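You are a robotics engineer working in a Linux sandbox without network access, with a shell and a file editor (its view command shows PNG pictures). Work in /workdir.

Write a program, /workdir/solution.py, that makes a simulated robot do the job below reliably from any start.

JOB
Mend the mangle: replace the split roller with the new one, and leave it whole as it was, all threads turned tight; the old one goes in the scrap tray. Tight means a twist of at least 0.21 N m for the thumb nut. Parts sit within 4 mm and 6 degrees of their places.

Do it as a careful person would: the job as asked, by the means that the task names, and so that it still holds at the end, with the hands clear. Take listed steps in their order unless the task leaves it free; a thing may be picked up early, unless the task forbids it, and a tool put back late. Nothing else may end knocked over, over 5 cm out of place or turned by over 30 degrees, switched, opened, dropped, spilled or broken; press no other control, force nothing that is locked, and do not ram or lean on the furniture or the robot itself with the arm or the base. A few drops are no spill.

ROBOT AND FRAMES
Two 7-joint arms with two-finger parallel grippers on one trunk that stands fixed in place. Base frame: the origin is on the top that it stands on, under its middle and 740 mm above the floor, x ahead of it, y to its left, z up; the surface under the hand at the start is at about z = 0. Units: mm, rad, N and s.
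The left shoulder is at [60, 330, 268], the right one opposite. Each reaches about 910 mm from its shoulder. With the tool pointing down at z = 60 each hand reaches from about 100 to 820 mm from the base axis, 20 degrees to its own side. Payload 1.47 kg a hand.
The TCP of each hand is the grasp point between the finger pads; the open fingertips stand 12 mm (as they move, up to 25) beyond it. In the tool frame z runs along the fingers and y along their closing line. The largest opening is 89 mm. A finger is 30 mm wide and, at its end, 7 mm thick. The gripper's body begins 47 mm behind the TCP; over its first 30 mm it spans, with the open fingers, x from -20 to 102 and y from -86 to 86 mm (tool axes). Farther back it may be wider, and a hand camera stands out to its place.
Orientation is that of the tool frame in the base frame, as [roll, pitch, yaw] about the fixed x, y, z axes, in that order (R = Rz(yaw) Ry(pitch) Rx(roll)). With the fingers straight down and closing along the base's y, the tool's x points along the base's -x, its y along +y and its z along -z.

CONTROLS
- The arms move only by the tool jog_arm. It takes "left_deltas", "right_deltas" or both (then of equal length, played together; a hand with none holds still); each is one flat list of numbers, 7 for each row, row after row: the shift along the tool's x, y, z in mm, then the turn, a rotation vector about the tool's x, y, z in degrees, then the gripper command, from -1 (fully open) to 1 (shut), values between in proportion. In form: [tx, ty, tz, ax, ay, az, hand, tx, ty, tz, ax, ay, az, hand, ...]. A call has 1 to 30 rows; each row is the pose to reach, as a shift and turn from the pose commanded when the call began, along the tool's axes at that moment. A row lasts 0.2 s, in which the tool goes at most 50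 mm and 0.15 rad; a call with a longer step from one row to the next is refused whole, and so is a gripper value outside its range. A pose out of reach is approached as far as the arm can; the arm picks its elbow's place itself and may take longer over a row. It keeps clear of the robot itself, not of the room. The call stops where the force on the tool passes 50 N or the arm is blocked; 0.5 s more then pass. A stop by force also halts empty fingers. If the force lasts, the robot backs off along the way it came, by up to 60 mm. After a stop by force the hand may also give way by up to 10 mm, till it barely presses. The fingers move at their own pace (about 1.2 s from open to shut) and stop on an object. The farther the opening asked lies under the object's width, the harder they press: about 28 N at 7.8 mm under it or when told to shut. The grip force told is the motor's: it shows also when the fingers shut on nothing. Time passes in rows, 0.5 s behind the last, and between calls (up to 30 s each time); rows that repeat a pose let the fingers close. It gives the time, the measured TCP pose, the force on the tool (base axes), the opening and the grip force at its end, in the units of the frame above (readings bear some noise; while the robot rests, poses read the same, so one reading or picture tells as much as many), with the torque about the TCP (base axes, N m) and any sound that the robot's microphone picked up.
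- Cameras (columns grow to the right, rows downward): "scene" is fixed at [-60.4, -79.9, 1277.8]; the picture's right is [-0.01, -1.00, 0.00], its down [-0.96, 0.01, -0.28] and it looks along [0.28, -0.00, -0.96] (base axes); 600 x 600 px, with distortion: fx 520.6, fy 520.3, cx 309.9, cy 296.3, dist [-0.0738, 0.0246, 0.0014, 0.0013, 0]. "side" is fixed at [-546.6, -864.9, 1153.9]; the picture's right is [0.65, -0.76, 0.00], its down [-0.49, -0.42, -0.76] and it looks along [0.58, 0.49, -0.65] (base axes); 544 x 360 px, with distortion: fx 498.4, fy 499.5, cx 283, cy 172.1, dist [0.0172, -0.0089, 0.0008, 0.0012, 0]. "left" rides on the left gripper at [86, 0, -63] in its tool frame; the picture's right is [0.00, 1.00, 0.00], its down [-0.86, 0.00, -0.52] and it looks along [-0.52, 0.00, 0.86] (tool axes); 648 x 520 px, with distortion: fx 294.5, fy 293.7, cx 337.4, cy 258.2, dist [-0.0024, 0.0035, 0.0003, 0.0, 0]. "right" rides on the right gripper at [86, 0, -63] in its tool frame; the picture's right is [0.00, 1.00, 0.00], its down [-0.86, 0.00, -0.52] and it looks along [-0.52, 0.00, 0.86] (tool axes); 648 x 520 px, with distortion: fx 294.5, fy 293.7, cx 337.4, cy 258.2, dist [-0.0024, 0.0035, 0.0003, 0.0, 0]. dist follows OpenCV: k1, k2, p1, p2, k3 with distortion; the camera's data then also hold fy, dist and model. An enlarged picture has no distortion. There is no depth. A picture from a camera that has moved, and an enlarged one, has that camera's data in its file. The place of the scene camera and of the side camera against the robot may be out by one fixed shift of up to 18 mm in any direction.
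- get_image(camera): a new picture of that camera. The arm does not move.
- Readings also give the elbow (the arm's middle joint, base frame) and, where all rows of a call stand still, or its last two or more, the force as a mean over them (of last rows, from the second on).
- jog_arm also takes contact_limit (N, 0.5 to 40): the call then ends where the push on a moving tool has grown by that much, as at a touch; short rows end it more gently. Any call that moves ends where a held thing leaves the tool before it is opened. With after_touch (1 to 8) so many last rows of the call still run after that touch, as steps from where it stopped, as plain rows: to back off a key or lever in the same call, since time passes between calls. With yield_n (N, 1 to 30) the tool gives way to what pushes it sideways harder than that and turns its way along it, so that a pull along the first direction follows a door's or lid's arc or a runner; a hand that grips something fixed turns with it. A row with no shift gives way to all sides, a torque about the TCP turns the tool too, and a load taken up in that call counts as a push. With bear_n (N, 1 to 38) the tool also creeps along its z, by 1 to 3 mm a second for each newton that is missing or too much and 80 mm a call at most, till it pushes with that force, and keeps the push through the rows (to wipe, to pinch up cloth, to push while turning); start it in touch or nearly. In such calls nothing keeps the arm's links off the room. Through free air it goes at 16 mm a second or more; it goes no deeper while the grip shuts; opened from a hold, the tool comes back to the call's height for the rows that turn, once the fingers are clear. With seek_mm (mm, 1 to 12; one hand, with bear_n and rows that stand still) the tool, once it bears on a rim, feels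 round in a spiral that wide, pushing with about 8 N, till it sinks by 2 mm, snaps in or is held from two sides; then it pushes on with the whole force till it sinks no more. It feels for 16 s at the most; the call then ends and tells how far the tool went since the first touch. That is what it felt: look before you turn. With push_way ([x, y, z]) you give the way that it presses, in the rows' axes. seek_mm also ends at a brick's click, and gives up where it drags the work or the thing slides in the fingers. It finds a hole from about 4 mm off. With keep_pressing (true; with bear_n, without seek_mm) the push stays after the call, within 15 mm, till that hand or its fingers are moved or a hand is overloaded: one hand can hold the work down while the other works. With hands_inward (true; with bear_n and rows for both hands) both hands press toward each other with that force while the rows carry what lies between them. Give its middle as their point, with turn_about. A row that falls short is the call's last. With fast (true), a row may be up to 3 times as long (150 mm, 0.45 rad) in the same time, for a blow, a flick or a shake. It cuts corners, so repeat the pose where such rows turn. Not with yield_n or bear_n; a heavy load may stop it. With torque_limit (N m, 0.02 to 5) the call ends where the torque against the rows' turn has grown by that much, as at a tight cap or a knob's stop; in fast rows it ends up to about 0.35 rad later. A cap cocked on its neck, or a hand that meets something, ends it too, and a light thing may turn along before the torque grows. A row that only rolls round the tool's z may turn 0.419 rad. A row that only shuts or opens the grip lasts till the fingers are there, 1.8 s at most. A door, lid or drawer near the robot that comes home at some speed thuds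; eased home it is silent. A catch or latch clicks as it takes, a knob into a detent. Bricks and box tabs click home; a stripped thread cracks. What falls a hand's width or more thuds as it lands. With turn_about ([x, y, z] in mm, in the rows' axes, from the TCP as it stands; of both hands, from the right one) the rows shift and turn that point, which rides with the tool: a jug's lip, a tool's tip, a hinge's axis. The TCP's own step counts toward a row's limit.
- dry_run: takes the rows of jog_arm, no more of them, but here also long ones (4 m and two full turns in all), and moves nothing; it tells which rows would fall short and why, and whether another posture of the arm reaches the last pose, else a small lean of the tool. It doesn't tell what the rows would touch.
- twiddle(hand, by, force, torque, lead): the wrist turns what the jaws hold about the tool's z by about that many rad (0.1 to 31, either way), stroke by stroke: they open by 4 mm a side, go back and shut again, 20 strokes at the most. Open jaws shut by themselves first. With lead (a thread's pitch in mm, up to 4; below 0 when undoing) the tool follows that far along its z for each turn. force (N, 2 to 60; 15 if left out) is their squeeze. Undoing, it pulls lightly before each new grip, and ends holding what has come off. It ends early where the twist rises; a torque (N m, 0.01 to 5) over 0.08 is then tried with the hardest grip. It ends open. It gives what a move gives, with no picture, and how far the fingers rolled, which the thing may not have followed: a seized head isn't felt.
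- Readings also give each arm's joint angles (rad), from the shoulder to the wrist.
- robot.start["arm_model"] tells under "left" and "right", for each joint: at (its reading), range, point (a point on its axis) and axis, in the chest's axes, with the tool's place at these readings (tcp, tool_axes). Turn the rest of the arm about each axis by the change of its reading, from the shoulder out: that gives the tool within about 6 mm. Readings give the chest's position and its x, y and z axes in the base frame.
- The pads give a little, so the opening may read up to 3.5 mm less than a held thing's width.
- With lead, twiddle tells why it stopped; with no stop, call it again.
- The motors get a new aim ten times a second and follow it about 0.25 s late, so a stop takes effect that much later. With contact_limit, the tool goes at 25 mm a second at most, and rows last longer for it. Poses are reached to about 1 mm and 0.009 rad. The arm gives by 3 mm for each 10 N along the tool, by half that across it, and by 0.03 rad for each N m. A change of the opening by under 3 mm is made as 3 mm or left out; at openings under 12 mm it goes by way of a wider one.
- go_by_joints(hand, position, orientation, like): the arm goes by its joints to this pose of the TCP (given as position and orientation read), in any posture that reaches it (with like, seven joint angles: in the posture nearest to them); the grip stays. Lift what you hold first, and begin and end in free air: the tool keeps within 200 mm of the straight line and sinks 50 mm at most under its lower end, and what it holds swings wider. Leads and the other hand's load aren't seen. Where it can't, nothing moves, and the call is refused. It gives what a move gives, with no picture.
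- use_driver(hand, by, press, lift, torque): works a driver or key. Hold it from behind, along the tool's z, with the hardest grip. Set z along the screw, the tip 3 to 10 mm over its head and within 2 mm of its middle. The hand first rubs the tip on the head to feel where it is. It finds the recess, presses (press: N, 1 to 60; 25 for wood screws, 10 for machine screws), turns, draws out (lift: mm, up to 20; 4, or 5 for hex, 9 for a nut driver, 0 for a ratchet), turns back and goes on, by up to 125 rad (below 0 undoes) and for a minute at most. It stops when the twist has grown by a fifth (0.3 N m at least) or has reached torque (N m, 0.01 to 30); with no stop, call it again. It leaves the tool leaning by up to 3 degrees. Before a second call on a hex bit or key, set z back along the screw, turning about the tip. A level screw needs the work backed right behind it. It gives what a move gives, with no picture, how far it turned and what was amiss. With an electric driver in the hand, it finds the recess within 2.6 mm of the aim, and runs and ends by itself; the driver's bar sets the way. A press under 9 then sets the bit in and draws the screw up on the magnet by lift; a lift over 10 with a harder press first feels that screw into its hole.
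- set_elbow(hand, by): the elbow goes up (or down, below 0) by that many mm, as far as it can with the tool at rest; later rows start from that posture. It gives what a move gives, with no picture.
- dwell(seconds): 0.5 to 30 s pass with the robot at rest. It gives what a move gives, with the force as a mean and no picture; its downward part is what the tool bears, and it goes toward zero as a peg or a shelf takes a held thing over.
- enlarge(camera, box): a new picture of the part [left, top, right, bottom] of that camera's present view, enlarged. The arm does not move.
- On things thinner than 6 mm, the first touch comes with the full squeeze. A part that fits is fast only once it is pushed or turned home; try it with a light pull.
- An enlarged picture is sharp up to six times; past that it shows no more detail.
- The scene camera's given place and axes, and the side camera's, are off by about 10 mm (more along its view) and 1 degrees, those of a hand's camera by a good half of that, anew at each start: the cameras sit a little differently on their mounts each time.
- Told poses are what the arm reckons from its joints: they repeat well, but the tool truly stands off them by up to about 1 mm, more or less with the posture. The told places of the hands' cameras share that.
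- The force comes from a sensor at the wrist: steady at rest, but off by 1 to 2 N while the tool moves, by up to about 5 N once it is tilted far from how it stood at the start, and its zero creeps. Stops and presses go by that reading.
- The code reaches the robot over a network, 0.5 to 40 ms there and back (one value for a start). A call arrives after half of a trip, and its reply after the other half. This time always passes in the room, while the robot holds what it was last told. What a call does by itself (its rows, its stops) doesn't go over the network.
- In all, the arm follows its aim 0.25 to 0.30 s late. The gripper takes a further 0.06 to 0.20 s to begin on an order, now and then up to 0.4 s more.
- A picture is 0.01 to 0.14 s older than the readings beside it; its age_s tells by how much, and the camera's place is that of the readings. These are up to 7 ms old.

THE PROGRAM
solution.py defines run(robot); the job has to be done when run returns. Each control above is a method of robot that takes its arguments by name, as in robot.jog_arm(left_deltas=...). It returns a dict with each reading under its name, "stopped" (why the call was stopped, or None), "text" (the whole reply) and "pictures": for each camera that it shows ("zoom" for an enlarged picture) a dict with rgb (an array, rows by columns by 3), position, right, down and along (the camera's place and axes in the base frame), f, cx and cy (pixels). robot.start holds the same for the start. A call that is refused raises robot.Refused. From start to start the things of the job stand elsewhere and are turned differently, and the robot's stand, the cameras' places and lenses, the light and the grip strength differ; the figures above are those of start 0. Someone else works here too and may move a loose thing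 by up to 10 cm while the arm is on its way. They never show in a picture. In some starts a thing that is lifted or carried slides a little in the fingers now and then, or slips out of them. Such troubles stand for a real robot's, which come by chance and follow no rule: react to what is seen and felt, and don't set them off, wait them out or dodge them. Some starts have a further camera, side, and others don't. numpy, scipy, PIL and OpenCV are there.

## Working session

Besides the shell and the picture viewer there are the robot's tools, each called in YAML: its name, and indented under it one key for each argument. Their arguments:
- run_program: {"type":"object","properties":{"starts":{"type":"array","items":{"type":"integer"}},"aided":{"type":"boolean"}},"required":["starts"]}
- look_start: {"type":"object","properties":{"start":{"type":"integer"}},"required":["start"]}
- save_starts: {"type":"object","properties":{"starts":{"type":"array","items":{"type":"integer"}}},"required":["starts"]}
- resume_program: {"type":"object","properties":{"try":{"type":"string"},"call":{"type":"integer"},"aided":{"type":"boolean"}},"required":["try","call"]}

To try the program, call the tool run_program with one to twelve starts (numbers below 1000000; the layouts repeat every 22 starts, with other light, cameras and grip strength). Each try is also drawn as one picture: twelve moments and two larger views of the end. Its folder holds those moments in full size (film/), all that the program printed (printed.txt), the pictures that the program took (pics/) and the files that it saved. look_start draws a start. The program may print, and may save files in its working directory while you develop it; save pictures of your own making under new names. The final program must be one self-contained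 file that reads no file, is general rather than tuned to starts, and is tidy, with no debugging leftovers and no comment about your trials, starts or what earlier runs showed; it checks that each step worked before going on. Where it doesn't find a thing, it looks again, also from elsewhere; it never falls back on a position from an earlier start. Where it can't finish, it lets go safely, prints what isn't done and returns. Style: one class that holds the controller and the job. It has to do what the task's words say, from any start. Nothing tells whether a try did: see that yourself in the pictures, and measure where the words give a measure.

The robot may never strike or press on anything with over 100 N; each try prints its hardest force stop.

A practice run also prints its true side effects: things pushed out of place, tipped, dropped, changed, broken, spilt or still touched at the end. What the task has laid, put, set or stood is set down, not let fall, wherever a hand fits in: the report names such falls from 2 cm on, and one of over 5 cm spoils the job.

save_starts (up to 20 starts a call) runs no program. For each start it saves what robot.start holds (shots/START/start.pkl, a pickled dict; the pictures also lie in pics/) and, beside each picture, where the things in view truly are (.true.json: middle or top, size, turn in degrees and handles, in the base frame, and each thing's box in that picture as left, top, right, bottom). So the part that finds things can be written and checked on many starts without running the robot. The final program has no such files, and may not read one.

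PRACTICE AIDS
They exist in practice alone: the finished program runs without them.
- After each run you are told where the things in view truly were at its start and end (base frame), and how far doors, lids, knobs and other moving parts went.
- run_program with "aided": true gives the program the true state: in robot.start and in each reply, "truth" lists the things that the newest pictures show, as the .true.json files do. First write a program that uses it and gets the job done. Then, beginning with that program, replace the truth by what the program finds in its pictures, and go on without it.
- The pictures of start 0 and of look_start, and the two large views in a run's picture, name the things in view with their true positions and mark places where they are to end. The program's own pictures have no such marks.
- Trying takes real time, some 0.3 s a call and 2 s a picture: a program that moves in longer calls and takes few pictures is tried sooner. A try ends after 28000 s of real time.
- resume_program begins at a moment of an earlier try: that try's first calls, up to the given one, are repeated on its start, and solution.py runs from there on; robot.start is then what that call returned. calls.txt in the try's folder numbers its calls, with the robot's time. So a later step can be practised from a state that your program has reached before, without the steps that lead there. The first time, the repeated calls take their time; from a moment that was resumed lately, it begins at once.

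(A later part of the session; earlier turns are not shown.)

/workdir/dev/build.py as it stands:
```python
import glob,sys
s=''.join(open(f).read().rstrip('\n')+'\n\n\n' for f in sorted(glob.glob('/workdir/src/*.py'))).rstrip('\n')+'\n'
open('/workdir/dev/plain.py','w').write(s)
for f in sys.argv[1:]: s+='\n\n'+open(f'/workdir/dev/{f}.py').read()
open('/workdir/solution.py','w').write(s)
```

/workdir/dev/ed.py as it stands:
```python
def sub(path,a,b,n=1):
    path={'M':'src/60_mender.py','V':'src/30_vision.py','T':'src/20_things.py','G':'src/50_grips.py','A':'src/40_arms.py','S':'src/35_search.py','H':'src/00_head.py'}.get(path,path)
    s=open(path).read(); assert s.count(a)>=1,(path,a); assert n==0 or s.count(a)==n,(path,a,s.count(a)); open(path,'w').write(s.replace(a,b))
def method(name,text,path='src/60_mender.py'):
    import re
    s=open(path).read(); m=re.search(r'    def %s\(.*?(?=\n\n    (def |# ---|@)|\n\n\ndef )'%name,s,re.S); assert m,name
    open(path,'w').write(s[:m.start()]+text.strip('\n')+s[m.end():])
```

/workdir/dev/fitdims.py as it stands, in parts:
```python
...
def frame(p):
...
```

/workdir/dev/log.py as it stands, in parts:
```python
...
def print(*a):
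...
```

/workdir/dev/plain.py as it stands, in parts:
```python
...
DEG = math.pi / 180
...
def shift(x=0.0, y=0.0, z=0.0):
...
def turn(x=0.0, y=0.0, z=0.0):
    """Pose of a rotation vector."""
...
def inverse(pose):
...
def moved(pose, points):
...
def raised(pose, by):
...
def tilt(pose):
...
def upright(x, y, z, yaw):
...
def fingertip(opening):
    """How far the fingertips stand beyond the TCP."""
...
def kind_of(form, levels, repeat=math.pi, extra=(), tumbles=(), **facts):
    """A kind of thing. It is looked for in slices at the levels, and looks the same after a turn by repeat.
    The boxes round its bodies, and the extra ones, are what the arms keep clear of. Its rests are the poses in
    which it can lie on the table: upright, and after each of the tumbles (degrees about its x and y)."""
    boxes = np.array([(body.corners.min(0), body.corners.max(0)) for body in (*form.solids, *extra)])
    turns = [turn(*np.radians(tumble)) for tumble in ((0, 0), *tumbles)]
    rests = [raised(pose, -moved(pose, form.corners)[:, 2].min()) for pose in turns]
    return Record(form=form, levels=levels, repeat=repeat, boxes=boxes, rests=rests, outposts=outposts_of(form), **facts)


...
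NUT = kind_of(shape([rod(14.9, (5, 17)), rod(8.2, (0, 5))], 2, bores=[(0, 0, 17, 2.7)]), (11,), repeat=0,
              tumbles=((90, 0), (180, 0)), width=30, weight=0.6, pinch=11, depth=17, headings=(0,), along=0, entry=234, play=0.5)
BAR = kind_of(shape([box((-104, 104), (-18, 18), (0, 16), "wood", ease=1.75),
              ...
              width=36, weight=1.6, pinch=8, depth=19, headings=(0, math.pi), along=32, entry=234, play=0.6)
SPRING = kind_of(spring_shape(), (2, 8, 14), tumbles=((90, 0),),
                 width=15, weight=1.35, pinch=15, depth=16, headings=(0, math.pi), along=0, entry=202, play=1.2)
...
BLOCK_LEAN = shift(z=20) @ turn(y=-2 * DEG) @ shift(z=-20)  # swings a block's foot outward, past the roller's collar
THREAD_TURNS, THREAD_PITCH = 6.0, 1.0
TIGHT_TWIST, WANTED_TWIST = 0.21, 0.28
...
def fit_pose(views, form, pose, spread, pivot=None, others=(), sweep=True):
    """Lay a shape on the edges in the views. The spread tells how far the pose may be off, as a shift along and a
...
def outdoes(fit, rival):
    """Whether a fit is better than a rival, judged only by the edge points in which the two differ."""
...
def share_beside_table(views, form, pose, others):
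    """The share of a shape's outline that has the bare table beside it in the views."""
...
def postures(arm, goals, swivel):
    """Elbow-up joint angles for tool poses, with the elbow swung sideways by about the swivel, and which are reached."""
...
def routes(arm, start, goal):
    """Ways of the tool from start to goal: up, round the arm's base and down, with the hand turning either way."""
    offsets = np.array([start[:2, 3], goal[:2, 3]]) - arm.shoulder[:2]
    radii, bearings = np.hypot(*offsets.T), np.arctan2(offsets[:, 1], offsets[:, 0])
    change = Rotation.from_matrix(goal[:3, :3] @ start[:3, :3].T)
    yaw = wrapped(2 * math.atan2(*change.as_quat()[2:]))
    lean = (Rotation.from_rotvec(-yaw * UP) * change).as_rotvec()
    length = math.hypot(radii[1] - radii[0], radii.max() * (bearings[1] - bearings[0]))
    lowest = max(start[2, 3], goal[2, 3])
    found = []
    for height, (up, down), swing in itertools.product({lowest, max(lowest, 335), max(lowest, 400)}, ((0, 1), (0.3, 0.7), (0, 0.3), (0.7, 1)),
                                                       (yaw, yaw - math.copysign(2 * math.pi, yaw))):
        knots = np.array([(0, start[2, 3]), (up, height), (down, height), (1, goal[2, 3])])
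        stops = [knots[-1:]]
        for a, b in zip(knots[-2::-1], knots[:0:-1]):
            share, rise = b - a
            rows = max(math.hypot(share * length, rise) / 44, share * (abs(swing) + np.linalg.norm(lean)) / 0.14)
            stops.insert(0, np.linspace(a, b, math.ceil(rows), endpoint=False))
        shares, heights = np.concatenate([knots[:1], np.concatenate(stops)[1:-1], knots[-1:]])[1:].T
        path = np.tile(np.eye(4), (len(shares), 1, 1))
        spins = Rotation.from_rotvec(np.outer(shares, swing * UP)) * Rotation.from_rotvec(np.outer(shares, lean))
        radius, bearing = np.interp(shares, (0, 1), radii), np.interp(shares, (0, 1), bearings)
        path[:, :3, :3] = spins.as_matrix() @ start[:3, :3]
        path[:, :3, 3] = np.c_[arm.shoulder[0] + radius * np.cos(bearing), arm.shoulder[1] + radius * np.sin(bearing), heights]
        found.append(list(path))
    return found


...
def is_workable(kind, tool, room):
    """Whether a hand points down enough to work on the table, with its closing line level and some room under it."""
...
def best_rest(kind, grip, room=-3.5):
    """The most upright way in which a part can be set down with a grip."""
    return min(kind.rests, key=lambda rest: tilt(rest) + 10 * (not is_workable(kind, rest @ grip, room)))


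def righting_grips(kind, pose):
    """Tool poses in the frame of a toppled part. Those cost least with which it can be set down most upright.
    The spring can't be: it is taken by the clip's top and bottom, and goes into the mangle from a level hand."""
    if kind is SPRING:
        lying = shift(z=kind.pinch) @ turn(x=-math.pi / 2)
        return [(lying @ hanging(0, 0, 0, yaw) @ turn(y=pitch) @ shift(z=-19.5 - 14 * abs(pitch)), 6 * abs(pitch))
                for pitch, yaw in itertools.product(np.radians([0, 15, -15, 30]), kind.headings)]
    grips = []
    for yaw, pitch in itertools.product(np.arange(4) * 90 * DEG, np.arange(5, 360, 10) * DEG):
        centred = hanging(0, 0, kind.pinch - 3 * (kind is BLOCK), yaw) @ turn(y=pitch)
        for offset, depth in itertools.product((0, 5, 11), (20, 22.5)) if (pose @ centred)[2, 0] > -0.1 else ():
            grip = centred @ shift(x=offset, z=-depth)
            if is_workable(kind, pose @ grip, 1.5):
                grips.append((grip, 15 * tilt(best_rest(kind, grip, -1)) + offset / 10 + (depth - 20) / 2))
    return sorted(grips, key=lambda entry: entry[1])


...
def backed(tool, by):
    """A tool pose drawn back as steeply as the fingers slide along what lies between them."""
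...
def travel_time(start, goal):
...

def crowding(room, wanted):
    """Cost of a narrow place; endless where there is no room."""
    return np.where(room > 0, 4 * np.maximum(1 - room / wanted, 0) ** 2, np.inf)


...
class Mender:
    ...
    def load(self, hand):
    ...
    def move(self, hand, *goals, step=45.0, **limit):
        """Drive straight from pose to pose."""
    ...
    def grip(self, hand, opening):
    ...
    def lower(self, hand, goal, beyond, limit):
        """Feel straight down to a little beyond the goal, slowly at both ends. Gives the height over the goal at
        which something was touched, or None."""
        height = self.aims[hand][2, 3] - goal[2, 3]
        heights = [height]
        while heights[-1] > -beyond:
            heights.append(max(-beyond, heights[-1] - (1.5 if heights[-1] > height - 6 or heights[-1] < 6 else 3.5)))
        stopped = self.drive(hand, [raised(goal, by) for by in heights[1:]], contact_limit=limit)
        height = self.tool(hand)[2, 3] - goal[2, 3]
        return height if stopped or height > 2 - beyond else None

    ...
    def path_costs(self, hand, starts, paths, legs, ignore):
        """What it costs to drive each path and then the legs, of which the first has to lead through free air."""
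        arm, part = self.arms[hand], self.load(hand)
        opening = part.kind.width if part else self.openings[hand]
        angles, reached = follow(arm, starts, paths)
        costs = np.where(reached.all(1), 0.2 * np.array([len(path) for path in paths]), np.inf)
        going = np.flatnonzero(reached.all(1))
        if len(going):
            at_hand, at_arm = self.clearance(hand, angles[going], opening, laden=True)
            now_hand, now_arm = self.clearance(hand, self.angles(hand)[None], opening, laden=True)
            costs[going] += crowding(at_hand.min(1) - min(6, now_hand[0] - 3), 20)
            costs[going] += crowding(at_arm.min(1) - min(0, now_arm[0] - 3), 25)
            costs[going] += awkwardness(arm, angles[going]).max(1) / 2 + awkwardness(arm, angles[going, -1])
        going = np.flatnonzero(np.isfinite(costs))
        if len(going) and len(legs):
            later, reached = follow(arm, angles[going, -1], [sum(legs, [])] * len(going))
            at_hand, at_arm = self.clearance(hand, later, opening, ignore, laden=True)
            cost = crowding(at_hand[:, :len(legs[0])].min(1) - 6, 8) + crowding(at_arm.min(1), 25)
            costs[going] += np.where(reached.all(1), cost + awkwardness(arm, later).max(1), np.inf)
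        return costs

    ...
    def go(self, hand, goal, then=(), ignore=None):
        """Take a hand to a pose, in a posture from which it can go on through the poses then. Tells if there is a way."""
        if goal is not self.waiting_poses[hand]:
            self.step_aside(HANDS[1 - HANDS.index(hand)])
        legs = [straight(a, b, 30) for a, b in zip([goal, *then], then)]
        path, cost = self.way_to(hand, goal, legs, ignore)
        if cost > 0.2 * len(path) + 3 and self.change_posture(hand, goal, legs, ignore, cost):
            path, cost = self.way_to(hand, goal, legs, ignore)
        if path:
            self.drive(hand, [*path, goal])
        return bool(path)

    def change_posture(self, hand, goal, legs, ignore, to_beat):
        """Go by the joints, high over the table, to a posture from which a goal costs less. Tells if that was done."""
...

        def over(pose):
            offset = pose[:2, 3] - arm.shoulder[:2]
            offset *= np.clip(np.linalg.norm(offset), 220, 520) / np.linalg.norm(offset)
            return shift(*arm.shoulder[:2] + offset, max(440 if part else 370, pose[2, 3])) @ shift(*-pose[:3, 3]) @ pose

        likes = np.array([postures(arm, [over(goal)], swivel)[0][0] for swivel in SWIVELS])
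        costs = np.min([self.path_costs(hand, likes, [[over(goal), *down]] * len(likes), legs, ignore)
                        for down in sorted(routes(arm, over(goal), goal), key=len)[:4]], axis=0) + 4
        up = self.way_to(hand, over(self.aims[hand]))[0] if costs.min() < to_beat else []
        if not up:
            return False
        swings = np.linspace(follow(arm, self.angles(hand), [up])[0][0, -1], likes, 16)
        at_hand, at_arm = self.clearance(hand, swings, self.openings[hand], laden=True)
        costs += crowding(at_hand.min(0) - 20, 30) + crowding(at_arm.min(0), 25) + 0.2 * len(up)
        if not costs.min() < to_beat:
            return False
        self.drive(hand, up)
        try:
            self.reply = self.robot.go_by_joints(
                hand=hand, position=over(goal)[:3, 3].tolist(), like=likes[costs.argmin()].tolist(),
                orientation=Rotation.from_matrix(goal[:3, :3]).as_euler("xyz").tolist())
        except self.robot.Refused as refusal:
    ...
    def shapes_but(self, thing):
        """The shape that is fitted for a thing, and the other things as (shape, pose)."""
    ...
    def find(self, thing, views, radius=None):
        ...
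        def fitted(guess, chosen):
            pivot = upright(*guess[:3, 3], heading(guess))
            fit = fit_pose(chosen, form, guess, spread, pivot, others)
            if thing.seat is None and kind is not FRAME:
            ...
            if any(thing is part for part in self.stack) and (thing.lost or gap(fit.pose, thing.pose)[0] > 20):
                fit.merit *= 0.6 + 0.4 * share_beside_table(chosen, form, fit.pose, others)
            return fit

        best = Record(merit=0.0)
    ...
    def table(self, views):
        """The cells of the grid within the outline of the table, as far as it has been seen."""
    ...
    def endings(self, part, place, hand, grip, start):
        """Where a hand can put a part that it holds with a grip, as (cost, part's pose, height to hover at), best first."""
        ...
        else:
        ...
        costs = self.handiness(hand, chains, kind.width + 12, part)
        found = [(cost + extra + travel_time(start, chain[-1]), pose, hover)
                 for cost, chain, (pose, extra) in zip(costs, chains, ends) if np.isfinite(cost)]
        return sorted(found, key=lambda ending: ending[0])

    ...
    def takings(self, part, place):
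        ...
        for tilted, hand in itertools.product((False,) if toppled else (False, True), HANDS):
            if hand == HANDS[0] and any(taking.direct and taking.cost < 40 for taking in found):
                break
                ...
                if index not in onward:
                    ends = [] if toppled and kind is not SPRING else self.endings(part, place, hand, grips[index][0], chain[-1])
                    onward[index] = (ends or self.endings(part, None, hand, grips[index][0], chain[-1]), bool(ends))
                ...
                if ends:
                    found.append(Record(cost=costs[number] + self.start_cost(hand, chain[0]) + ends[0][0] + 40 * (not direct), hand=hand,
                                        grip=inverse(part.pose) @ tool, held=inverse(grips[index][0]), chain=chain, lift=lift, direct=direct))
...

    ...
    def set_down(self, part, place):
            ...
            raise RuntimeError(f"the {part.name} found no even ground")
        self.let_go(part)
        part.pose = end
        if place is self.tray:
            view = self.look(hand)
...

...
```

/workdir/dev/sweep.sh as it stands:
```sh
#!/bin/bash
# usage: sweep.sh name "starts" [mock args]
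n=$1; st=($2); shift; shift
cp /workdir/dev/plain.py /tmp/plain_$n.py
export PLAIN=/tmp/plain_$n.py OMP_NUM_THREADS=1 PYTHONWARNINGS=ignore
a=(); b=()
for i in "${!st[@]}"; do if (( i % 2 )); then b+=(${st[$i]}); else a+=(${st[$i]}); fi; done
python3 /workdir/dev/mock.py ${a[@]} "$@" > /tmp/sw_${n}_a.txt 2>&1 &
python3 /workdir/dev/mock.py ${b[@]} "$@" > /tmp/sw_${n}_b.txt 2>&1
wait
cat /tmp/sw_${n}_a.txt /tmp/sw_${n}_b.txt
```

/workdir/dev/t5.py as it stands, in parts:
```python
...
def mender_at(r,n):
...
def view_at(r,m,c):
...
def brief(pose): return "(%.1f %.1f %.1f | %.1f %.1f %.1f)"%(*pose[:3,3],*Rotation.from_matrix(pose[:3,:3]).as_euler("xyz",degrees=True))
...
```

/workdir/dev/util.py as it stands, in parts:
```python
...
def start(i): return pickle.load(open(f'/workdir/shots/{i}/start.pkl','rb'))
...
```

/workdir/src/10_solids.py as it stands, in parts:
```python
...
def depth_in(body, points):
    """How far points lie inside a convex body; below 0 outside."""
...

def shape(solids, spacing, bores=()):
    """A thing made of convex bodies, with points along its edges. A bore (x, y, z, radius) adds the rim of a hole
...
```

```bash
cd /workdir; cat > /tmp/e1.py <<'EOF'
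import sys; sys.path.insert(0,'dev')
from ed import *
sub('G','''def crowding(room, wanted):''','''def path_time(path, laden):
    """The seconds that a path takes. With a load they count the more, the higher it is carried."""
    return sum(0.2 + 0.6 * laden * (pose[2, 3] / 280) ** 2 for pose in path)


def crowding(room, wanted):''')
sub('M','''0.2 * np.array([len(path) for path in paths]), np.inf)''','''[path_time(path, bool(part)) for path in paths], np.inf)''')
sub('M','''            costs[going] += crowding(at_hand.min(1) - min(6, now_hand[0] - 3), 20)
''','''            costs[going] += (1 + 2 * bool(part)) * crowding(at_hand.min(1) - min(6, now_hand[0] - 3), 10 if part else 20)
''')
sub('M','''        if cost > 0.2 * len(path) + 3 and self.change_posture(hand, goal, legs, ignore, cost):''','''        if cost > path_time(path, bool(self.load(hand))) + 3 and self.change_posture(hand, goal, legs, ignore, cost):''')
sub('M','''key=len)[:4]], axis=0) + 4
''','''key=len)[:4]], axis=0) + (30 if part else 4)
''')
sub('M','''crowding(at_arm.min(0), 25) + 0.2 * len(up)''','''crowding(at_arm.min(0), 25) + path_time(up, bool(part))''')
sub('A','''    for height, (up, down), swing in itertools.product({lowest, max(lowest, 335), max(lowest, 400)}, ((0, 1), (0.3, 0.7), (0, 0.3), (0.7, 1)),
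                                                       (yaw, yaw - math.copysign(2 * math.pi, yaw))):
''','''    levels = {max(lowest, level) for level in (0, 170, 335, 400)}
    spans = ((0, 1), (0.3, 0.7), (0, 0.3), (0.7, 1), (0, 0.6), (0.4, 1))
    for height, (up, down), swing in itertools.product(levels, spans, (yaw, yaw - math.copysign(2 * math.pi, yaw))):
''')
sub('M','''        found = [(cost + extra + travel_time(start, chain[-1]), pose, hover)
                 for cost, chain, (pose, extra) in zip(costs, chains, ends) if np.isfinite(cost)]
''','''        hovers = np.array([start, *(chain[-1] for chain in chains)])
        rolls = postures(self.arms[hand], hovers, 0)[0][:, 6]
        costs += np.maximum(np.linalg.norm(hovers[:, :3, 3] - start[:3, 3], axis=1) / 90, np.abs(rolls - rolls[0]) / 0.28)[1:]
        found = [(cost + extra, pose, hover) for cost, (pose, extra) in zip(costs, ends) if np.isfinite(cost)]
''')
sub('M','taking.direct and taking.cost < 40','taking.direct and taking.cost < 55')
sub('M','+ 40 * (not direct)','+ 55 * (not direct)')
EOF
python3 /tmp/e1.py && python3 dev/build.py && dev/sweep.sh A "2 3 5 7 8 9 10 11"
```

```text
== start 2: bad [] notes 0 sim 581 cpu 18 calls 341 pics 53 real 31 expo 190 high 4 J 0
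== start 5: bad [] notes 0 sim 594 cpu 19 calls 349 pics 53 real 33 expo 217 high 16 J 0
== start 8: bad [] notes 0 sim 577 cpu 17 calls 342 pics 53 real 30 expo 175 high 0 J 0
   !! call 179 t 320 right link 6 hits new by 1.6
   !! call 179 t 320 right link 6 hits new by 2.0
== start 10: bad [] notes 2 sim 581 cpu 20 calls 342 pics 53 real 33 expo 159 high 0 J 0
== start 3: bad [] notes 0 sim 604 cpu 17 calls 347 pics 53 real 31 expo 173 high 0 J 0
== start 7: bad [] notes 0 sim 584 cpu 17 calls 348 pics 53 real 31 expo 196 high 0 J 0
== start 9: bad [] notes 0 sim 576 cpu 18 calls 346 pics 53 real 31 expo 163 high 0 J 0
== start 11: bad [] notes 0 sim 591 cpu 17 calls 347 pics 53 real 31 expo 180 high 4 J 0
```

```bash
cd /workdir; cat runs/020_start123/printed.txt; grep -n "find\|#####" runs/020_start123/log.txt | cut -c1-220 | tail -32; cat dev/rec.py dev/t5.py
```

```text
[50] Trying again: the first thumb nut has slipped out of the fingers.
[119] Trying again: the first thumb nut isn't to be seen.
[171] Trying again: the first thumb nut isn't to be seen.
[213] Trying again: no hand gets to the first thumb nut.
[225] Trying again: no hand gets to the first thumb nut.
[237] Trying again: no hand gets to the first thumb nut.
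[249] Trying again: no hand gets to the first thumb nut.
[261] Trying again: no hand gets to the first thumb nut.
[261] Traceback (most recent call last):
  File "solution.py", line 1713, in bring
    chances = 2 * self.take(part, place)
                  ~~~~~~~~~^^^^^^^^^^^^^
  File "solution.py", line 1435, in take
    taking, tool = self.approach(part, place)
                   ~~~~~~~~~~~~~^^^^^^^^^^^^^
  File "solution.py", line 1424, in approach
    raise RuntimeError(f"no hand gets to the {part.name}")
RuntimeError: no hand gets to the first thumb nut

During handling of the above exception, another exception occurred:

Traceback (most recent call last):
  File "solution.py", line 1852, in run
    body(NOW.mender)
    ~~~~^^^^^^^^^^^^
  File "solution.py", line 1848, in body
    def body(m): m.mend()
                 ~~~~~~^^
  File "solution.py", line 1733, in mend
    self.bring(*steps[0][:2])
    ~~~~~~~~~~^^^^^^^^^^^^^^^
  File "solution.py", line 1722, in bring
    print(f"Trying again: {snag}.")
    ~~~~~^^^^^^^^^^^^^^^^^^^^^^^^^^
  File "solution.py", line 1772, in print
    if NOW.tries > 7: raise KeyError("too many tries")
                      ^^^^^^^^^^^^^^^^^^^^^^^^^^^^^^^^
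KeyError: 'too many tries'

[261] cpu 48 t 389.8
276:      find first thumb nut True 260 [177, 183] (485.1 -242.7 14.9 | 90.0 0.0 -85.6) was (484.3 -235.3 14.9 | 90.0 0.0 -91.8) shares [0.73, 0.62, 0.57]
281:      find first thumb nut False 260 [186]  was (485.1 -242.7 14.9 | 90.0 0.0 -85.6) shares [0.74, 0.73, 0.61]
287:      find first thumb nut False 260 [186, 190]  was (485.1 -242.7 14.9 | 90.0 0.0 -85.6) shares [0.62, 0.58, 0.57]
296:      find first thumb nut False 260 [186, 190, 197]  was (485.1 -242.7 14.9 | 90.0 0.0 -85.6) shares [0.62, 0.58, 0.57]
301:      find first thumb nut True None [190, 197, 200] (481.8 -233.1 14.9 | 90.0 0.0 -88.9) was (485.1 -242.7 14.9 | 90.0 0.0 -85.6) shares [0.65, 0.51, 0.48]
306:      find first thumb nut False 260 [203]  was (481.8 -233.1 14.9 | 90.0 0.0 -88.9) shares [0.67, 0.63, 0.55]
312:      find first thumb nut False 260 [203, 207]  was (481.8 -233.1 14.9 | 90.0 0.0 -88.9) shares [0.9, 0.72, 0.62]
317:      find first thumb nut True 260 [203, 207, 210] (463.0 -238.2 14.9 | 90.0 0.0 -173.3) was (481.8 -233.1 14.9 | 90.0 0.0 -88.9) shares [0.76, 0.68, 0.66]
322:      find first thumb nut True 260 [213] (467.0 -237.7 14.9 | 90.0 0.0 -176.6) was (463.0 -238.2 14.9 | 90.0 0.0 -173.3) shares [0.75, 0.65, 0.64]
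323:##### Trying again: no hand gets to the first thumb nut.
328:      find first thumb nut True 260 [216] (467.2 -237.9 14.9 | 90.0 0.0 -179.2) was (467.0 -237.7 14.9 | 90.0 0.0 -176.6) shares [0.72, 0.68, 0.67]
333:      find first thumb nut True 260 [219] (467.1 -237.9 14.9 | 90.0 0.0 -179.5) was (467.2 -237.9 14.9 | 90.0 0.0 -179.2) shares [0.71, 0.65, 0.6]
338:      find first thumb nut True 260 [222] (473.3 -215.6 14.9 | 90.0 0.0 -1.1) was (467.1 -237.9 14.9 | 90.0 0.0 -179.5) shares [0.79, 0.71, 0.61]
343:      find first thumb nut True 260 [225] (468.8 -214.0 14.9 | 90.0 0.0 0.8) was (473.3 -215.6 14.9 | 90.0 0.0 -1.1) shares [0.77, 0.75, 0.69]
344:##### Trying again: no hand gets to the first thumb nut.
349:      find first thumb nut True 260 [228] (466.8 -214.0 14.9 | 90.0 0.0 1.5) was (468.8 -214.0 14.9 | 90.0 0.0 0.8) shares [0.78, 0.76, 0.72]
354:      find first thumb nut True 260 [231] (466.4 -214.4 14.9 | 90.0 0.0 0.3) was (466.8 -214.0 14.9 | 90.0 0.0 1.5) shares [0.82, 0.73, 0.61]
359:      find first thumb nut True 260 [234] (465.8 -214.4 14.9 | 90.0 0.0 2.3) was (466.4 -214.4 14.9 | 90.0 0.0 0.3) shares [0.84, 0.63, 0.55]
364:      find first thumb nut True 260 [237] (465.8 -214.3 14.9 | 90.0 0.0 2.4) was (465.8 -214.4 14.9 | 90.0 0.0 2.3) shares [0.8, 0.7, 0.57]
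365:##### Trying again: no hand gets to the first thumb nut.
370:      find first thumb nut True 260 [240] (465.7 -214.0 14.9 | 90.0 0.0 2.9) was (465.8 -214.3 14.9 | 90.0 0.0 2.4) shares [0.78, 0.76, 0.74]
375:      find first thumb nut True 260 [243] (465.9 -213.8 14.9 | 90.0 0.0 3.1) was (465.7 -214.0 14.9 | 90.0 0.0 2.9) shares [0.73, 0.69, 0.6]
380:      find first thumb nut True 260 [246] (465.9 -213.8 14.9 | 90.0 0.0 3.0) was (465.9 -213.8 14.9 | 90.0 0.0 3.1) shares [0.78, 0.67, 0.64]
385:      find first thumb nut True 260 [249] (465.6 -213.9 14.9 | 90.0 0.0 3.4) was (465.9 -213.8 14.9 | 90.0 0.0 3.0) shares [0.79, 0.73, 0.72]
386:##### Trying again: no hand gets to the first thumb nut.
391:      find first thumb nut True 260 [252] (465.7 -215.0 14.9 | 90.0 0.0 2.4) was (465.6 -213.9 14.9 | 90.0 0.0 3.4) shares [0.87, 0.79, 0.76]
396:      find first thumb nut True 260 [255] (466.2 -214.8 14.9 | 90.0 0.0 0.9) was (465.7 -215.0 14.9 | 90.0 0.0 2.4) shares [0.8, 0.78, 0.58]
401:      find first thumb nut True 260 [258] (466.1 -215.0 14.9 | 90.0 0.0 1.4) was (466.2 -214.8 14.9 | 90.0 0.0 0.9) shares [0.79, 0.78, 0.75]
406:      find first thumb nut True 260 [261] (465.4 -215.1 14.9 | 90.0 0.0 2.6) was (466.1 -215.0 14.9 | 90.0 0.0 1.4) shares [0.78, 0.73, 0.69]
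407:##### Trying again: no hand gets to the first thumb nut.
408:##### Traceback (most recent call last):
439:##### cpu 48 t 389.8
import sys,pickle,glob,json,numpy as np,cv2
sys.path.insert(0,'/workdir/dev')
from plain import *
from util import loadpic
np.set_printoptions(precision=2,suppress=True,linewidth=200)
def load(name):
    d=glob.glob(f'/workdir/runs/{name}*')[0]; r=Record(**pickle.load(open(d+'/record.pkl','rb'))); r.dir=d
    first=r.replies[0].get('first',0)
    files=sorted((f for f in glob.glob(d+'/pics/*.png') if not f.split('/')[-1].startswith('000')),key=lambda f:int(f.split('/')[-1].split('_')[0]))
    calls=[i+first for i,x in enumerate(r.replies) if x.get('name') in('get_image','enlarge')]
    files=files[len(files)-len(calls):]
    r.files={(c,r.replies[c-first]['kw']['camera']):f for c,f in zip(calls,files)}
    for h in HANDS: r.files[0,h]=f'{d}/pics/000_{h}.png'
    r.first=first
    return r
def tool_of(x,h):
    p=shift(*x[h+'_position']); p[:3,:3]=Rotation.from_euler('xyz',x[h+'_orientation']).as_matrix(); return p
def reading(r,c):
    c-=r.first
    while 'left_position' not in r.replies[c]: c-=1
    return r.replies[c]
def overlay(r,f,scale=1.5,crop=False,k=0):
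    c,h,pose,px,out=f['views'][k]; v=view_of(loadpic(r.files[c,h]))
    im=cv2.resize(v.rgb,None,fx=scale,fy=scale,interpolation=cv2.INTER_CUBIC)
    for q,o in zip(px,out): cv2.circle(im,tuple(int(v) for v in np.rint(((q+0.5)*scale-0.5)*16)),12,(255,0,0) if o else (255,0,255),-1,cv2.LINE_AA,4)
    if crop and len(px):
        a=np.maximum((px.min(0)-25)*scale,0).astype(int); b=((px.max(0)+25)*scale).astype(int); im=im[a[1]:b[1],a[0]:b[0]].copy()
    cv2.putText(im,'%d %s %s %.2f n%d'%(c,f['name'],f['who'][-8:],f['share'],f['count']),(3,14),0,0.5,(255,255,0),1)
    return im
def sheet(ims,cols,path='/workdir/pics/m.png'):
    h=max(i.shape[0] for i in ims); w=max(i.shape[1] for i in ims); ims=[np.pad(i,((0,h-i.shape[0]),(0,w-i.shape[1]),(0,0))) for i in ims]
    while len(ims)%cols: ims.append(ims[0]*0)
    cv2.imwrite(path,np.vstack([np.hstack(ims[i:i+cols]) for i in range(0,len(ims),cols)])[:,:,::-1])
if __name__=='__main__':
    r=load(sys.argv[1]); scale=float(sys.argv[2]); cols=int(sys.argv[3]); ims=[]
    for a in sys.argv[4:]:
        c,_,name=a.partition(':'); crop=name.endswith('+'); name=name.rstrip('+')
        fs=[f for f in r.fits if f['n']==int(c) and f['name'].startswith(name)]
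        if fs:
            f=max(fs,key=lambda f:f['share']); ims+=[overlay(r,f,scale,crop,k) for k in range(len(f['views']))]
        else: ims.append(cv2.resize(loadpic([v for k,v in r.files.items() if k[0]==int(c)][0])['rgb'],None,fx=scale,fy=scale))
    sheet(ims,cols)
import sys,time; sys.path.insert(0,'/workdir/dev')
import rec, pickle, plain as P
from rec import *
def mender_at(r,n):
    st={**r.replies[0],'pictures':{h:loadpic(f'{r.dir}/pics/000_{h}.png') for h in HANDS}}
    m=P.Mender(Record(start=st)); d=pickle.loads(r.states[n])
    m.bare=np.unpackbits(d.pop('bare'))[:m.bare.size].reshape(m.bare.shape)>0
    for t,s in zip(m.things,d.pop('things')): t.__dict__.update(s)
    m.__dict__.update(d); m.reply=reading(r,n); return m
def view_at(r,m,c):
    h=r.replies[c-r.first]['kw']['camera']; m.reply=reading(r,c); return m.view(h,{'pictures':{h:loadpic(r.files[c,h])}})
def brief(pose): return "(%.1f %.1f %.1f | %.1f %.1f %.1f)"%(*pose[:3,3],*Rotation.from_matrix(pose[:3,:3]).as_euler("xyz",degrees=True))
def verbose():
    f=P.fit_pose
    def g(*a,**k):
        fit=f(*a,**k); print('     fit',brief(fit.pose),'%.2f'%fit.share,fit.count); return fit
    P.fit_pose=g
if __name__=='__main__':
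    import warnings; warnings.simplefilter('ignore')
    r=load('014'); verbose()
    for c in (169,177,179,181,184):
        m=mender_at(r,176); v=view_at(r,m,c); t=time.time(); b=m.things[9]
        print(c,m.find(b,[v],150),brief(b.pose),'%.1f s'%(time.time()-t))
```

```bash
cd /workdir; for d in runs/01[4-9]* runs/020*; do if grep -q slipped $d/log.txt 2>/dev/null; then echo "== $d"; grep -B4 "Trying again.*slipped" $d/log.txt | grep -v "truth\|dry_\|get_ \|   fit\|mangle (" | sed -E 's/jog_ //; s/contact_limit/cl/; s/, /,/g; s/ +/ /g; s/ F\[.*\] w/ w/' | cut -c1-150; fi; done
```

```text
== runs/017_start2
##### Trying again: the left arm was stopped: stopped in row 10 (left hand): the force on the tool passed its limit at 76 N (the readings are from aft
147 t318 L bring>back_off 3r [7.2,0.0,-74.7,0.0,0.0,0.0] -> [356.2,459.3,204.7] (1.4 -3.2 -175.3) w58.5 
148 t320 L go>go_round 6r [13.2,-5.8,-234.9,0.0,0.0,0.0] -> [356.6,461.7,333.6] (0.0 -3.1 -177.0) w6.5 STOP 4 (left hand): the held thing left the too
##### Trying again: the split roller has slipped out of the fingers.
== runs/017_start6
106 t263 L take>grip 1r [0.0,0.0,0.0,0.0,0.0,0.0] -> [508.6,-35.9,189.2] (0.2 0.0 109.5) w29.1 
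107 t266 L rise>move 15r [-0.2,-0.1,-73.8,0.0,0.0,0.0] {'cl': 9.3} -> [508.5,-35.4,262.7] (0.3 0.0 109.5) w29.1 
108 t267 L rise>move 2r [-0.1,-0.1,-47.3,0.0,0.0,0.0] -> [508.8,-35.7,309.9] (0.3 0.0 109.5) w29.1 
109 t270 L carry>go 12r [319.3,176.8,193.1,-0.2,0.1,-0.2] -> [567.4,324.2,115.1] (0.3 0.0 109.5) w0.0 STOP 12 (left hand): the held thing left the too
##### Trying again: the first bearing block has slipped out of the fingers.
--
 find new roller True 150 [179] (711.8 -35.1 21.9 | -0.0 0.2 109.4) was (712.1 -35.7 22.1 | -0.0 0.6 109.4) shares [0.97,0.62,0.07]
180 t393 L take>grip 1r [0.0,0.0,0.0,0.0,0.0,0.0] -> [710.3,-34.9,36.7] (7.8 -12.7 -72.3) w43.7 
181 t395 L rise>move 3r [13.0,-8.2,-58.0,0.0,0.0,0.0] -> [710.6,-34.2,96.6] (7.8 -12.6 -72.3) w43.7 
182 t397 L carry>go 14r [61.6,312.2,-230.4,-25.2,5.6,86.3] -> [569.7,-114.2,220.7] (4.7 -12.1 -111.7) w0.0 STOP 6 (left hand): the held thing left the
##### Trying again: the new roller has slipped out of the fingers.
--
 find leaf spring True 150 [358] (376.5 251.4 -0.0 | 0.0 -0.0 19.8) was (377.0 251.6 -0.0 | -0.0 -0.0 19.7) shares [0.87,0.4]
359 t712 L take>grip 1r [0.0,0.0,0.0,0.0,0.0,0.0] -> [377.0,251.7,31.4] (-0.0 0.0 19.6) w14.9 
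360 t713 L rise>move 3r [-0.0,0.0,-60.0,0.0,0.0,0.0] -> [377.1,251.0,91.3] (-0.0 0.1 19.6) w14.9 
361 t715 L carry>go 10r [-57.3,239.4,-193.7,-0.0,0.0,0.0] -> [412.7,121.0,249.2] (0.1 0.0 19.6) w0.0 STOP 6 (left hand): the held thing left the tool;
##### Trying again: the leaf spring has slipped out of the fingers.
== runs/018_start104
97 t225 R rise>move 8r [0.0,0.0,-37.4,0.0,0.0,0.0] {'cl': 9.6} -> [513.2,-105.1,266.6] (-0.0 -0.1 14.5) w36.0 
98 t226 R rise>move 1r [0.0,0.0,-14.4,0.0,0.0,0.0] -> [512.4,-105.2,280.0] (-0.0 -0.1 14.5) w36.0 
100 t229 R carry>go 10r [42.1,179.1,193.5,0.0,-0.0,-0.1] -> [599.5,-268.3,87.4] (-0.0 0.0 14.5) w0.0 STOP 10 (right hand): the held thing left the too
##### Trying again: the top bar has slipped out of the fingers.
== runs/018_start108
198 t375 L rise>move 4r [-0.0,-0.1,-60.0,0.0,0.0,0.0] -> [567.3,226.9,116.4] (0.2 0.1 81.4) w29.2 
201 t377 L go>change_posture 8r [-0.2,-0.7,-323.9,0.0,0.0,0.0] -> [567.9,227.8,297.5] (0.1 0.0 81.4) w0.0 STOP 5 (left hand): the held thing left the 
##### Trying again: the second bearing block has slipped out of the fingers.
--
215 t396 L take>grip 1r [0.0,0.0,0.0,0.0,0.0,0.0] -> [492.7,239.8,29.6] (0.2 -44.8 -8.8) w30.0 
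216 t397 L rise>move 3r [42.4,-0.1,-42.5,0.0,0.0,0.0] -> [492.5,241.0,88.8] (0.2 -45.0 -8.8) w0.0 STOP 3 (left hand): the held thing left the tool; th
##### Trying again: the second bearing block has slipped out of the fingers.
--
385 t661 L take>grip 1r [0.0,0.0,0.0,0.0,0.0,0.0] -> [399.5,108.0,28.5] (0.1 -0.1 52.5) w28.9 
386 t662 L rise>move 3r [0.0,-0.0,-60.0,0.0,0.0,0.0] -> [400.1,108.0,88.1] (-0.0 -0.1 52.5) w28.9 
388 t665 L carry>go 9r [-112.6,-189.9,-193.9,-0.0,-0.1,-30.0] -> [188.4,130.5,282.2] (-0.0 0.0 81.2) w0.0 STOP 8 (left hand): the held thing left the 
##### Trying again: the first thumb nut has slipped out of the fingers.
== runs/018_start111
57 t70 L draw_out>move 1r [-0.2,0.0,1.0,0.0,0.0,0.0] -> [201.9,362.0,247.1] (-0.1 0.0 -155.7) w29.3 
##### Trying again: the first thumb nut sticks in the mangle.
59 t72 L bring>back_off 3r [0.0,0.1,-75.0,0.0,0.0,0.0] -> [201.4,362.0,315.1] (-0.0 0.2 -155.6) w0.0 STOP 3 (left hand): the held thing left the tool;
##### Trying again: the first thumb nut has slipped out of the fingers.
== runs/020_start113
105 t229 L take>move 8r [0.5,-0.2,37.4,-0.0,-0.0,0.0] {'cl': 5} -> [189.4,3.2,208.9] (0.1 -0.1 81.8) w27.3 
106 t230 L take>grip 1r [0.0,0.0,0.0,0.0,0.0,0.0] -> [189.3,3.3,208.8] (0.1 -0.1 81.8) w14.8 
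107 t232 L rise>move 6r [0.0,-0.0,-29.2,0.0,0.0,0.0] {'cl': 9.35} -> [189.6,3.9,238.0] (0.1 -0.1 81.8) w14.8 
108 t233 L rise>move 2r [0.1,-0.0,-47.0,0.0,0.0,0.0] -> [190.4,3.9,285.6] (0.0 0.0 81.8) w0.0 STOP 2 (left hand): the held thing left the tool; the co
##### Trying again: the leaf spring has slipped out of the fingers.
== runs/020_start116
304 t504 L take>grip 1r [0.0,0.0,0.0,0.0,0.0,0.0] -> [432.5,221.6,27.0] (-0.2 -0.1 -10.4) w36.1 
305 t505 L rise>move 3r [0.0,0.1,-60.0,0.0,0.0,0.0] -> [431.7,221.5,86.8] (-0.1 -0.1 -10.4) w36.1 
307 t507 L carry>go 9r [38.8,201.5,-193.7,0.1,-0.0,-30.1] -> [446.2,135.8,209.4] (-0.1 0.1 2.8) w0.0 STOP 4 (left hand): the held thing left the tool;
##### Trying again: the top bar has slipped out of the fingers.
== runs/020_start119
317 t539 R take>grip 1r [0.0,0.0,0.0,0.0,0.0,0.0] -> [399.5,-107.5,27.3] (-0.0 0.0 69.7) w29.1 
318 t540 R rise>move 3r [0.0,0.0,-60.0,0.0,0.0,0.0] -> [399.3,-107.5,87.9] (-0.0 0.0 69.7) w0.0 STOP 3 (right hand): the held thing left the tool; the
##### Trying again: the second thumb nut has slipped out of the fingers.
== runs/020_start121
71 t185 L unscrew>stroke 30r [0.0,0.0,-0.9,0.0,0.0,-0.0] -> [198.0,-27.6,251.2] (0.1 0.0 118.3) w29.2 
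72 t192 L unscrew>stroke 24r [0.0,0.0,-0.5,0.0,0.0,-0.0] -> [198.1,-27.7,251.6] (0.0 0.2 118.8) w29.5 
73 t193 L take>unscrew 5r [0.0,0.0,-4.0,0.0,0.0,0.0] {'cl': 5} -> [198.0,-27.4,255.3] (-0.0 0.2 118.5) w29.5 
74 t194 L rise>move 3r [-0.0,0.0,-11.7,0.0,0.0,0.0] {'cl': 8.6} -> [198.0,-27.4,265.3] (-0.0 0.2 118.5) w0.0 STOP 3 
##### Trying again: the second thumb nut has slipped out of the fingers.
--
169 t318 L set_down>move 3r [1.3,-0.1,47.6,0.0,0.0,0.0] -> [327.3,-156.2,70.6] (0.2 0.3 154.9) w6.8 STOP 3 (left hand): the held thing left the tool; 
##### Trying again: the second bearing block has slipped out of the fingers.
--
199 t362 R go>change_posture 8r [282.2,-0.0,-197.8,0.0,0.0,0.0] -> [353.8,-99.5,439.8] (0.0 -55.0 -115.8) w30.0 
200 t365 R go_b go>change_posture -> [342.4,-383.5,436.5] (0.7 26.8 -84.4) w0.0 stopped (right hand): the held thing left the tool; the commanded pose
##### Trying again: the second bearing block has slipped out of the fingers.
--
271 t466 R take>grip 1r [0.0,0.0,0.0,0.0,0.0,0.0] -> [329.4,-373.1,56.5] (-0.1 0.1 -173.3) w29.2 
272 t468 R rise>move 4r [-0.0,0.0,-60.0,0.0,0.0,0.0] -> [328.7,-373.5,116.1] (-0.1 0.1 -173.3) w29.2 
274 t473 R carry>go 30r [17.1,272.4,-283.6,-0.2,0.1,-229.8] -> [308.3,-147.0,400.2] (-0.1 0.0 17.7) w0.0 STOP 26 (right hand): the held thing left the
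##### Trying again: the second bearing block has slipped out of the fingers.
== runs/020_start123
47 t116 L rise>move 3r [0.0,-0.0,-11.6,0.0,0.0,0.0] {'cl': 8.6} -> [242.0,135.9,267.7] (0.1 -0.1 115.5) w29.6 
48 t116 L rise>move 1r [0.0,-0.0,-14.3,0.0,0.0,0.0] -> [241.8,136.0,281.8] (0.1 -0.2 115.5) w29.6 
50 t118 L carry>go 14r [-157.6,154.0,193.1,-0.2,-0.0,50.9] -> [366.4,78.9,329.9] (0.1 0.0 83.5) w0.0 STOP 5 (left hand): the held thing left the tool;
##### Trying again: the first thumb nut has slipped out of the fingers.
```

```bash
cd /workdir; cat > /tmp/e2.py <<'EOF'
import sys; sys.path.insert(0,'dev')
from ed import *
sub('src/10_solids.py','''def shape(solids, spacing, bores=()):''','''def intrusion(points, things):
    """How deep points reach into things, given as (shape, pose)."""
    return max(depth_in(body, moved(inverse(pose), points)).max() for form, pose in things for body in form.solids)


def resting(form, pose):
    """A pose raised or lowered till a shape touches the table."""
    return raised(pose, -moved(pose, form.corners)[:, 2].min())


def shape(solids, spacing, bores=()):''')
sub('T','''    turns = [turn(*np.radians(tumble)) for tumble in ((0, 0), *tumbles)]
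    rests = [raised(pose, -moved(pose, form.corners)[:, 2].min()) for pose in turns]
''','''    rests = [resting(form, turn(*np.radians(tumble))) for tumble in ((0, 0), *tumbles)]
''')
sub('T','tumbles=((90, 0),),','tumbles=((90, 0), (180, 0)),')
sub('T','''THREAD_TURNS, THREAD''','''SPRING_FLIP = shift(z=3) @ turn(x=math.pi)  # the spring upside down in its slots
THREAD_TURNS, THREAD''')
sub('G','''    """The most upright way in which a part can be set down with a grip."""
    return min(kind.rests, key=lambda rest: tilt(rest) + 10 * (not is_workable(kind, rest @ grip, room)))
''','''    """The most upright way in which a part can be set down with a grip. A spring that is held upside down is set
    on an edge, from which it tips onto its side."""
    rest = min(kind.rests, key=lambda rest: tilt(rest) + 10 * (not is_workable(kind, rest @ grip, room)))
    return resting(kind.form, turn(x=128 * DEG)) if kind is SPRING and tilt(rest) > 2.5 else rest
''')
sub('G','''    The spring can't be: it is taken by the clip's top and bottom, and goes into the mangle from a level hand."""
''','''    The spring can't be: from its side it is taken by the clip's top and bottom, and goes into the mangle from a level hand."""
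    if kind is SPRING and tilt(pose) > 2.5:
        return [(upright(0, 0, 13.5 - fingertip(kind.width), yaw), 0) for yaw in kind.headings]
''')
sub('M','''                fit.merit *= 0.6 + 0.4 * share_beside_table(chosen, form, fit.pose, others)
''','''                fit.merit *= 0.6 + 0.4 * share_beside_table(chosen, form, fit.pose, others)
                fit.merit *= 0.72 if intrusion(moved(fit.pose, form.points), others) > 2.5 else 1
''')
sub('M','''ends = [] if toppled and kind is not SPRING else self.endings(''','''ends = [] if toppled and (kind is not SPRING or tilt(part.pose) > 2.5) else self.endings(''')
method('let_go','''
    def let_go(self, part, by=12):
        """Open the fingers and draw them back."""
        hand, part.hand = part.hand, None
        self.grip(hand, part.kind.width + by)
        self.move(hand, backed(self.aims[hand], 12), backed(self.aims[hand], 80), step=35)
''')
sub('M','''        self.let_go(part)
        part.pose = end
''','''        tipping = abs(goal[2, 1]) > 0.6
        self.let_go(part, 4 if tipping else 12)
        part.pose, part.lost = end, part.lost or tipping
''')
EOF
python3 /tmp/e2.py; cat > /tmp/t.py <<'EOF'
import sys,warnings; warnings.simplefilter('ignore'); sys.path.insert(0,'/workdir/dev')
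from t5 import *
r=load('020_start113')
print([k for k in r.files if 100<k[0]<135])
for c in [k[0] for k in r.files if 108<k[0]<135]:
    m=mender_at(r,c); v=view_at(r,m,c); part=m.stack[3]; seat=m.frame.pose@part.seat; others=m.shapes_but(part)[1]
    out=[]
    for s in (seat,seat@SPRING_FLIP):
        for spread in ([1.5, 1.5, 0.7, 0.004, 0.004, 0.015], [3, 3, 4, 0.03, 0.03, 0.03]):
            f=fit_pose([v],part.kind.form,s,spread,s,others); out.append(f); print(c,brief(inverse(s)@f.pose),'%.2f'%f.share,f.count)
    print(outdoes(out[2],out[0]),outdoes(out[0],out[2]))
import glob
for d in sorted(glob.glob('runs/020*')):
    r=load(d.split('/')[-1])
    for c in sorted({f['n'] for f in r.fits if f['name']=='SPRING' and f['who'] in('sits','check_seat')})[:1]:
        m=mender_at(r,c); v=view_at(r,m,c); part=m.stack[3]; seat=m.frame.pose@part.seat; others=m.shapes_but(part)[1]
        out=[fit_pose([v],part.kind.form,s,[1.5, 1.5, 0.7, 0.004, 0.004, 0.015],s,others) for s in (seat,seat@SPRING_FLIP)]
        print(d,c,['%.2f %d'%(f.share,f.count) for f in out],outdoes(out[1],out[0]))
EOF
python3 dev/build.py; python3 /tmp/t.py
```

```text
[(102, 'left'), (114, 'left'), (117, 'left'), (127, 'left')]
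114 (1.0 0.6 0.1 | -0.1 0.1 -0.1) 0.66 253
114 (-2.7 -0.1 -5.8 | -3.5 0.8 -0.2) 0.79 230
114 (0.9 -0.0 -0.3 | -0.1 -0.0 0.1) 0.95 246
114 (1.1 -0.3 -2.1 | -1.2 -1.4 0.2) 0.98 241
True False
117 (-0.8 -0.2 -0.4 | -0.1 0.1 -0.1) 0.62 230
117 (-6.6 -0.2 -7.1 | 0.1 -0.2 -0.1) 0.68 214
117 (-0.8 0.2 -0.2 | 0.0 0.0 0.1) 0.95 219
117 (0.3 0.2 -2.2 | 0.2 -1.2 0.1) 0.95 219
True False
127 (-1.1 -0.4 -0.3 | -0.1 0.1 0.0) 0.59 232
127 (-4.2 -0.4 -7.8 | -0.0 0.0 0.0) 0.69 212
127 (-1.1 0.4 -0.2 | -0.0 0.0 -0.0) 0.93 221
127 (0.0 0.4 -2.4 | -0.1 -1.2 -0.0) 0.93 219
True False
runs/020_start112 257 ['0.94 243', '0.55 231'] False
runs/020_start113 114 ['0.66 253', '0.95 246'] True
runs/020_start114 241 ['0.94 241', '0.56 229'] False
runs/020_start115 285 ['0.87 243', '0.57 231'] False
runs/020_start116 296 ['0.86 236', '0.59 227'] False
runs/020_start117 273 ['0.88 239', '0.55 227'] False
runs/020_start118 253 ['0.87 237', '0.53 227'] False
runs/020_start119 291 ['0.87 240', '0.59 229'] False
runs/020_start120 255 ['0.94 237', '0.56 225'] False
runs/020_start121 363 ['0.87 232', '0.55 221'] False
runs/020_start122 263 ['0.89 233', '0.54 221'] False
```

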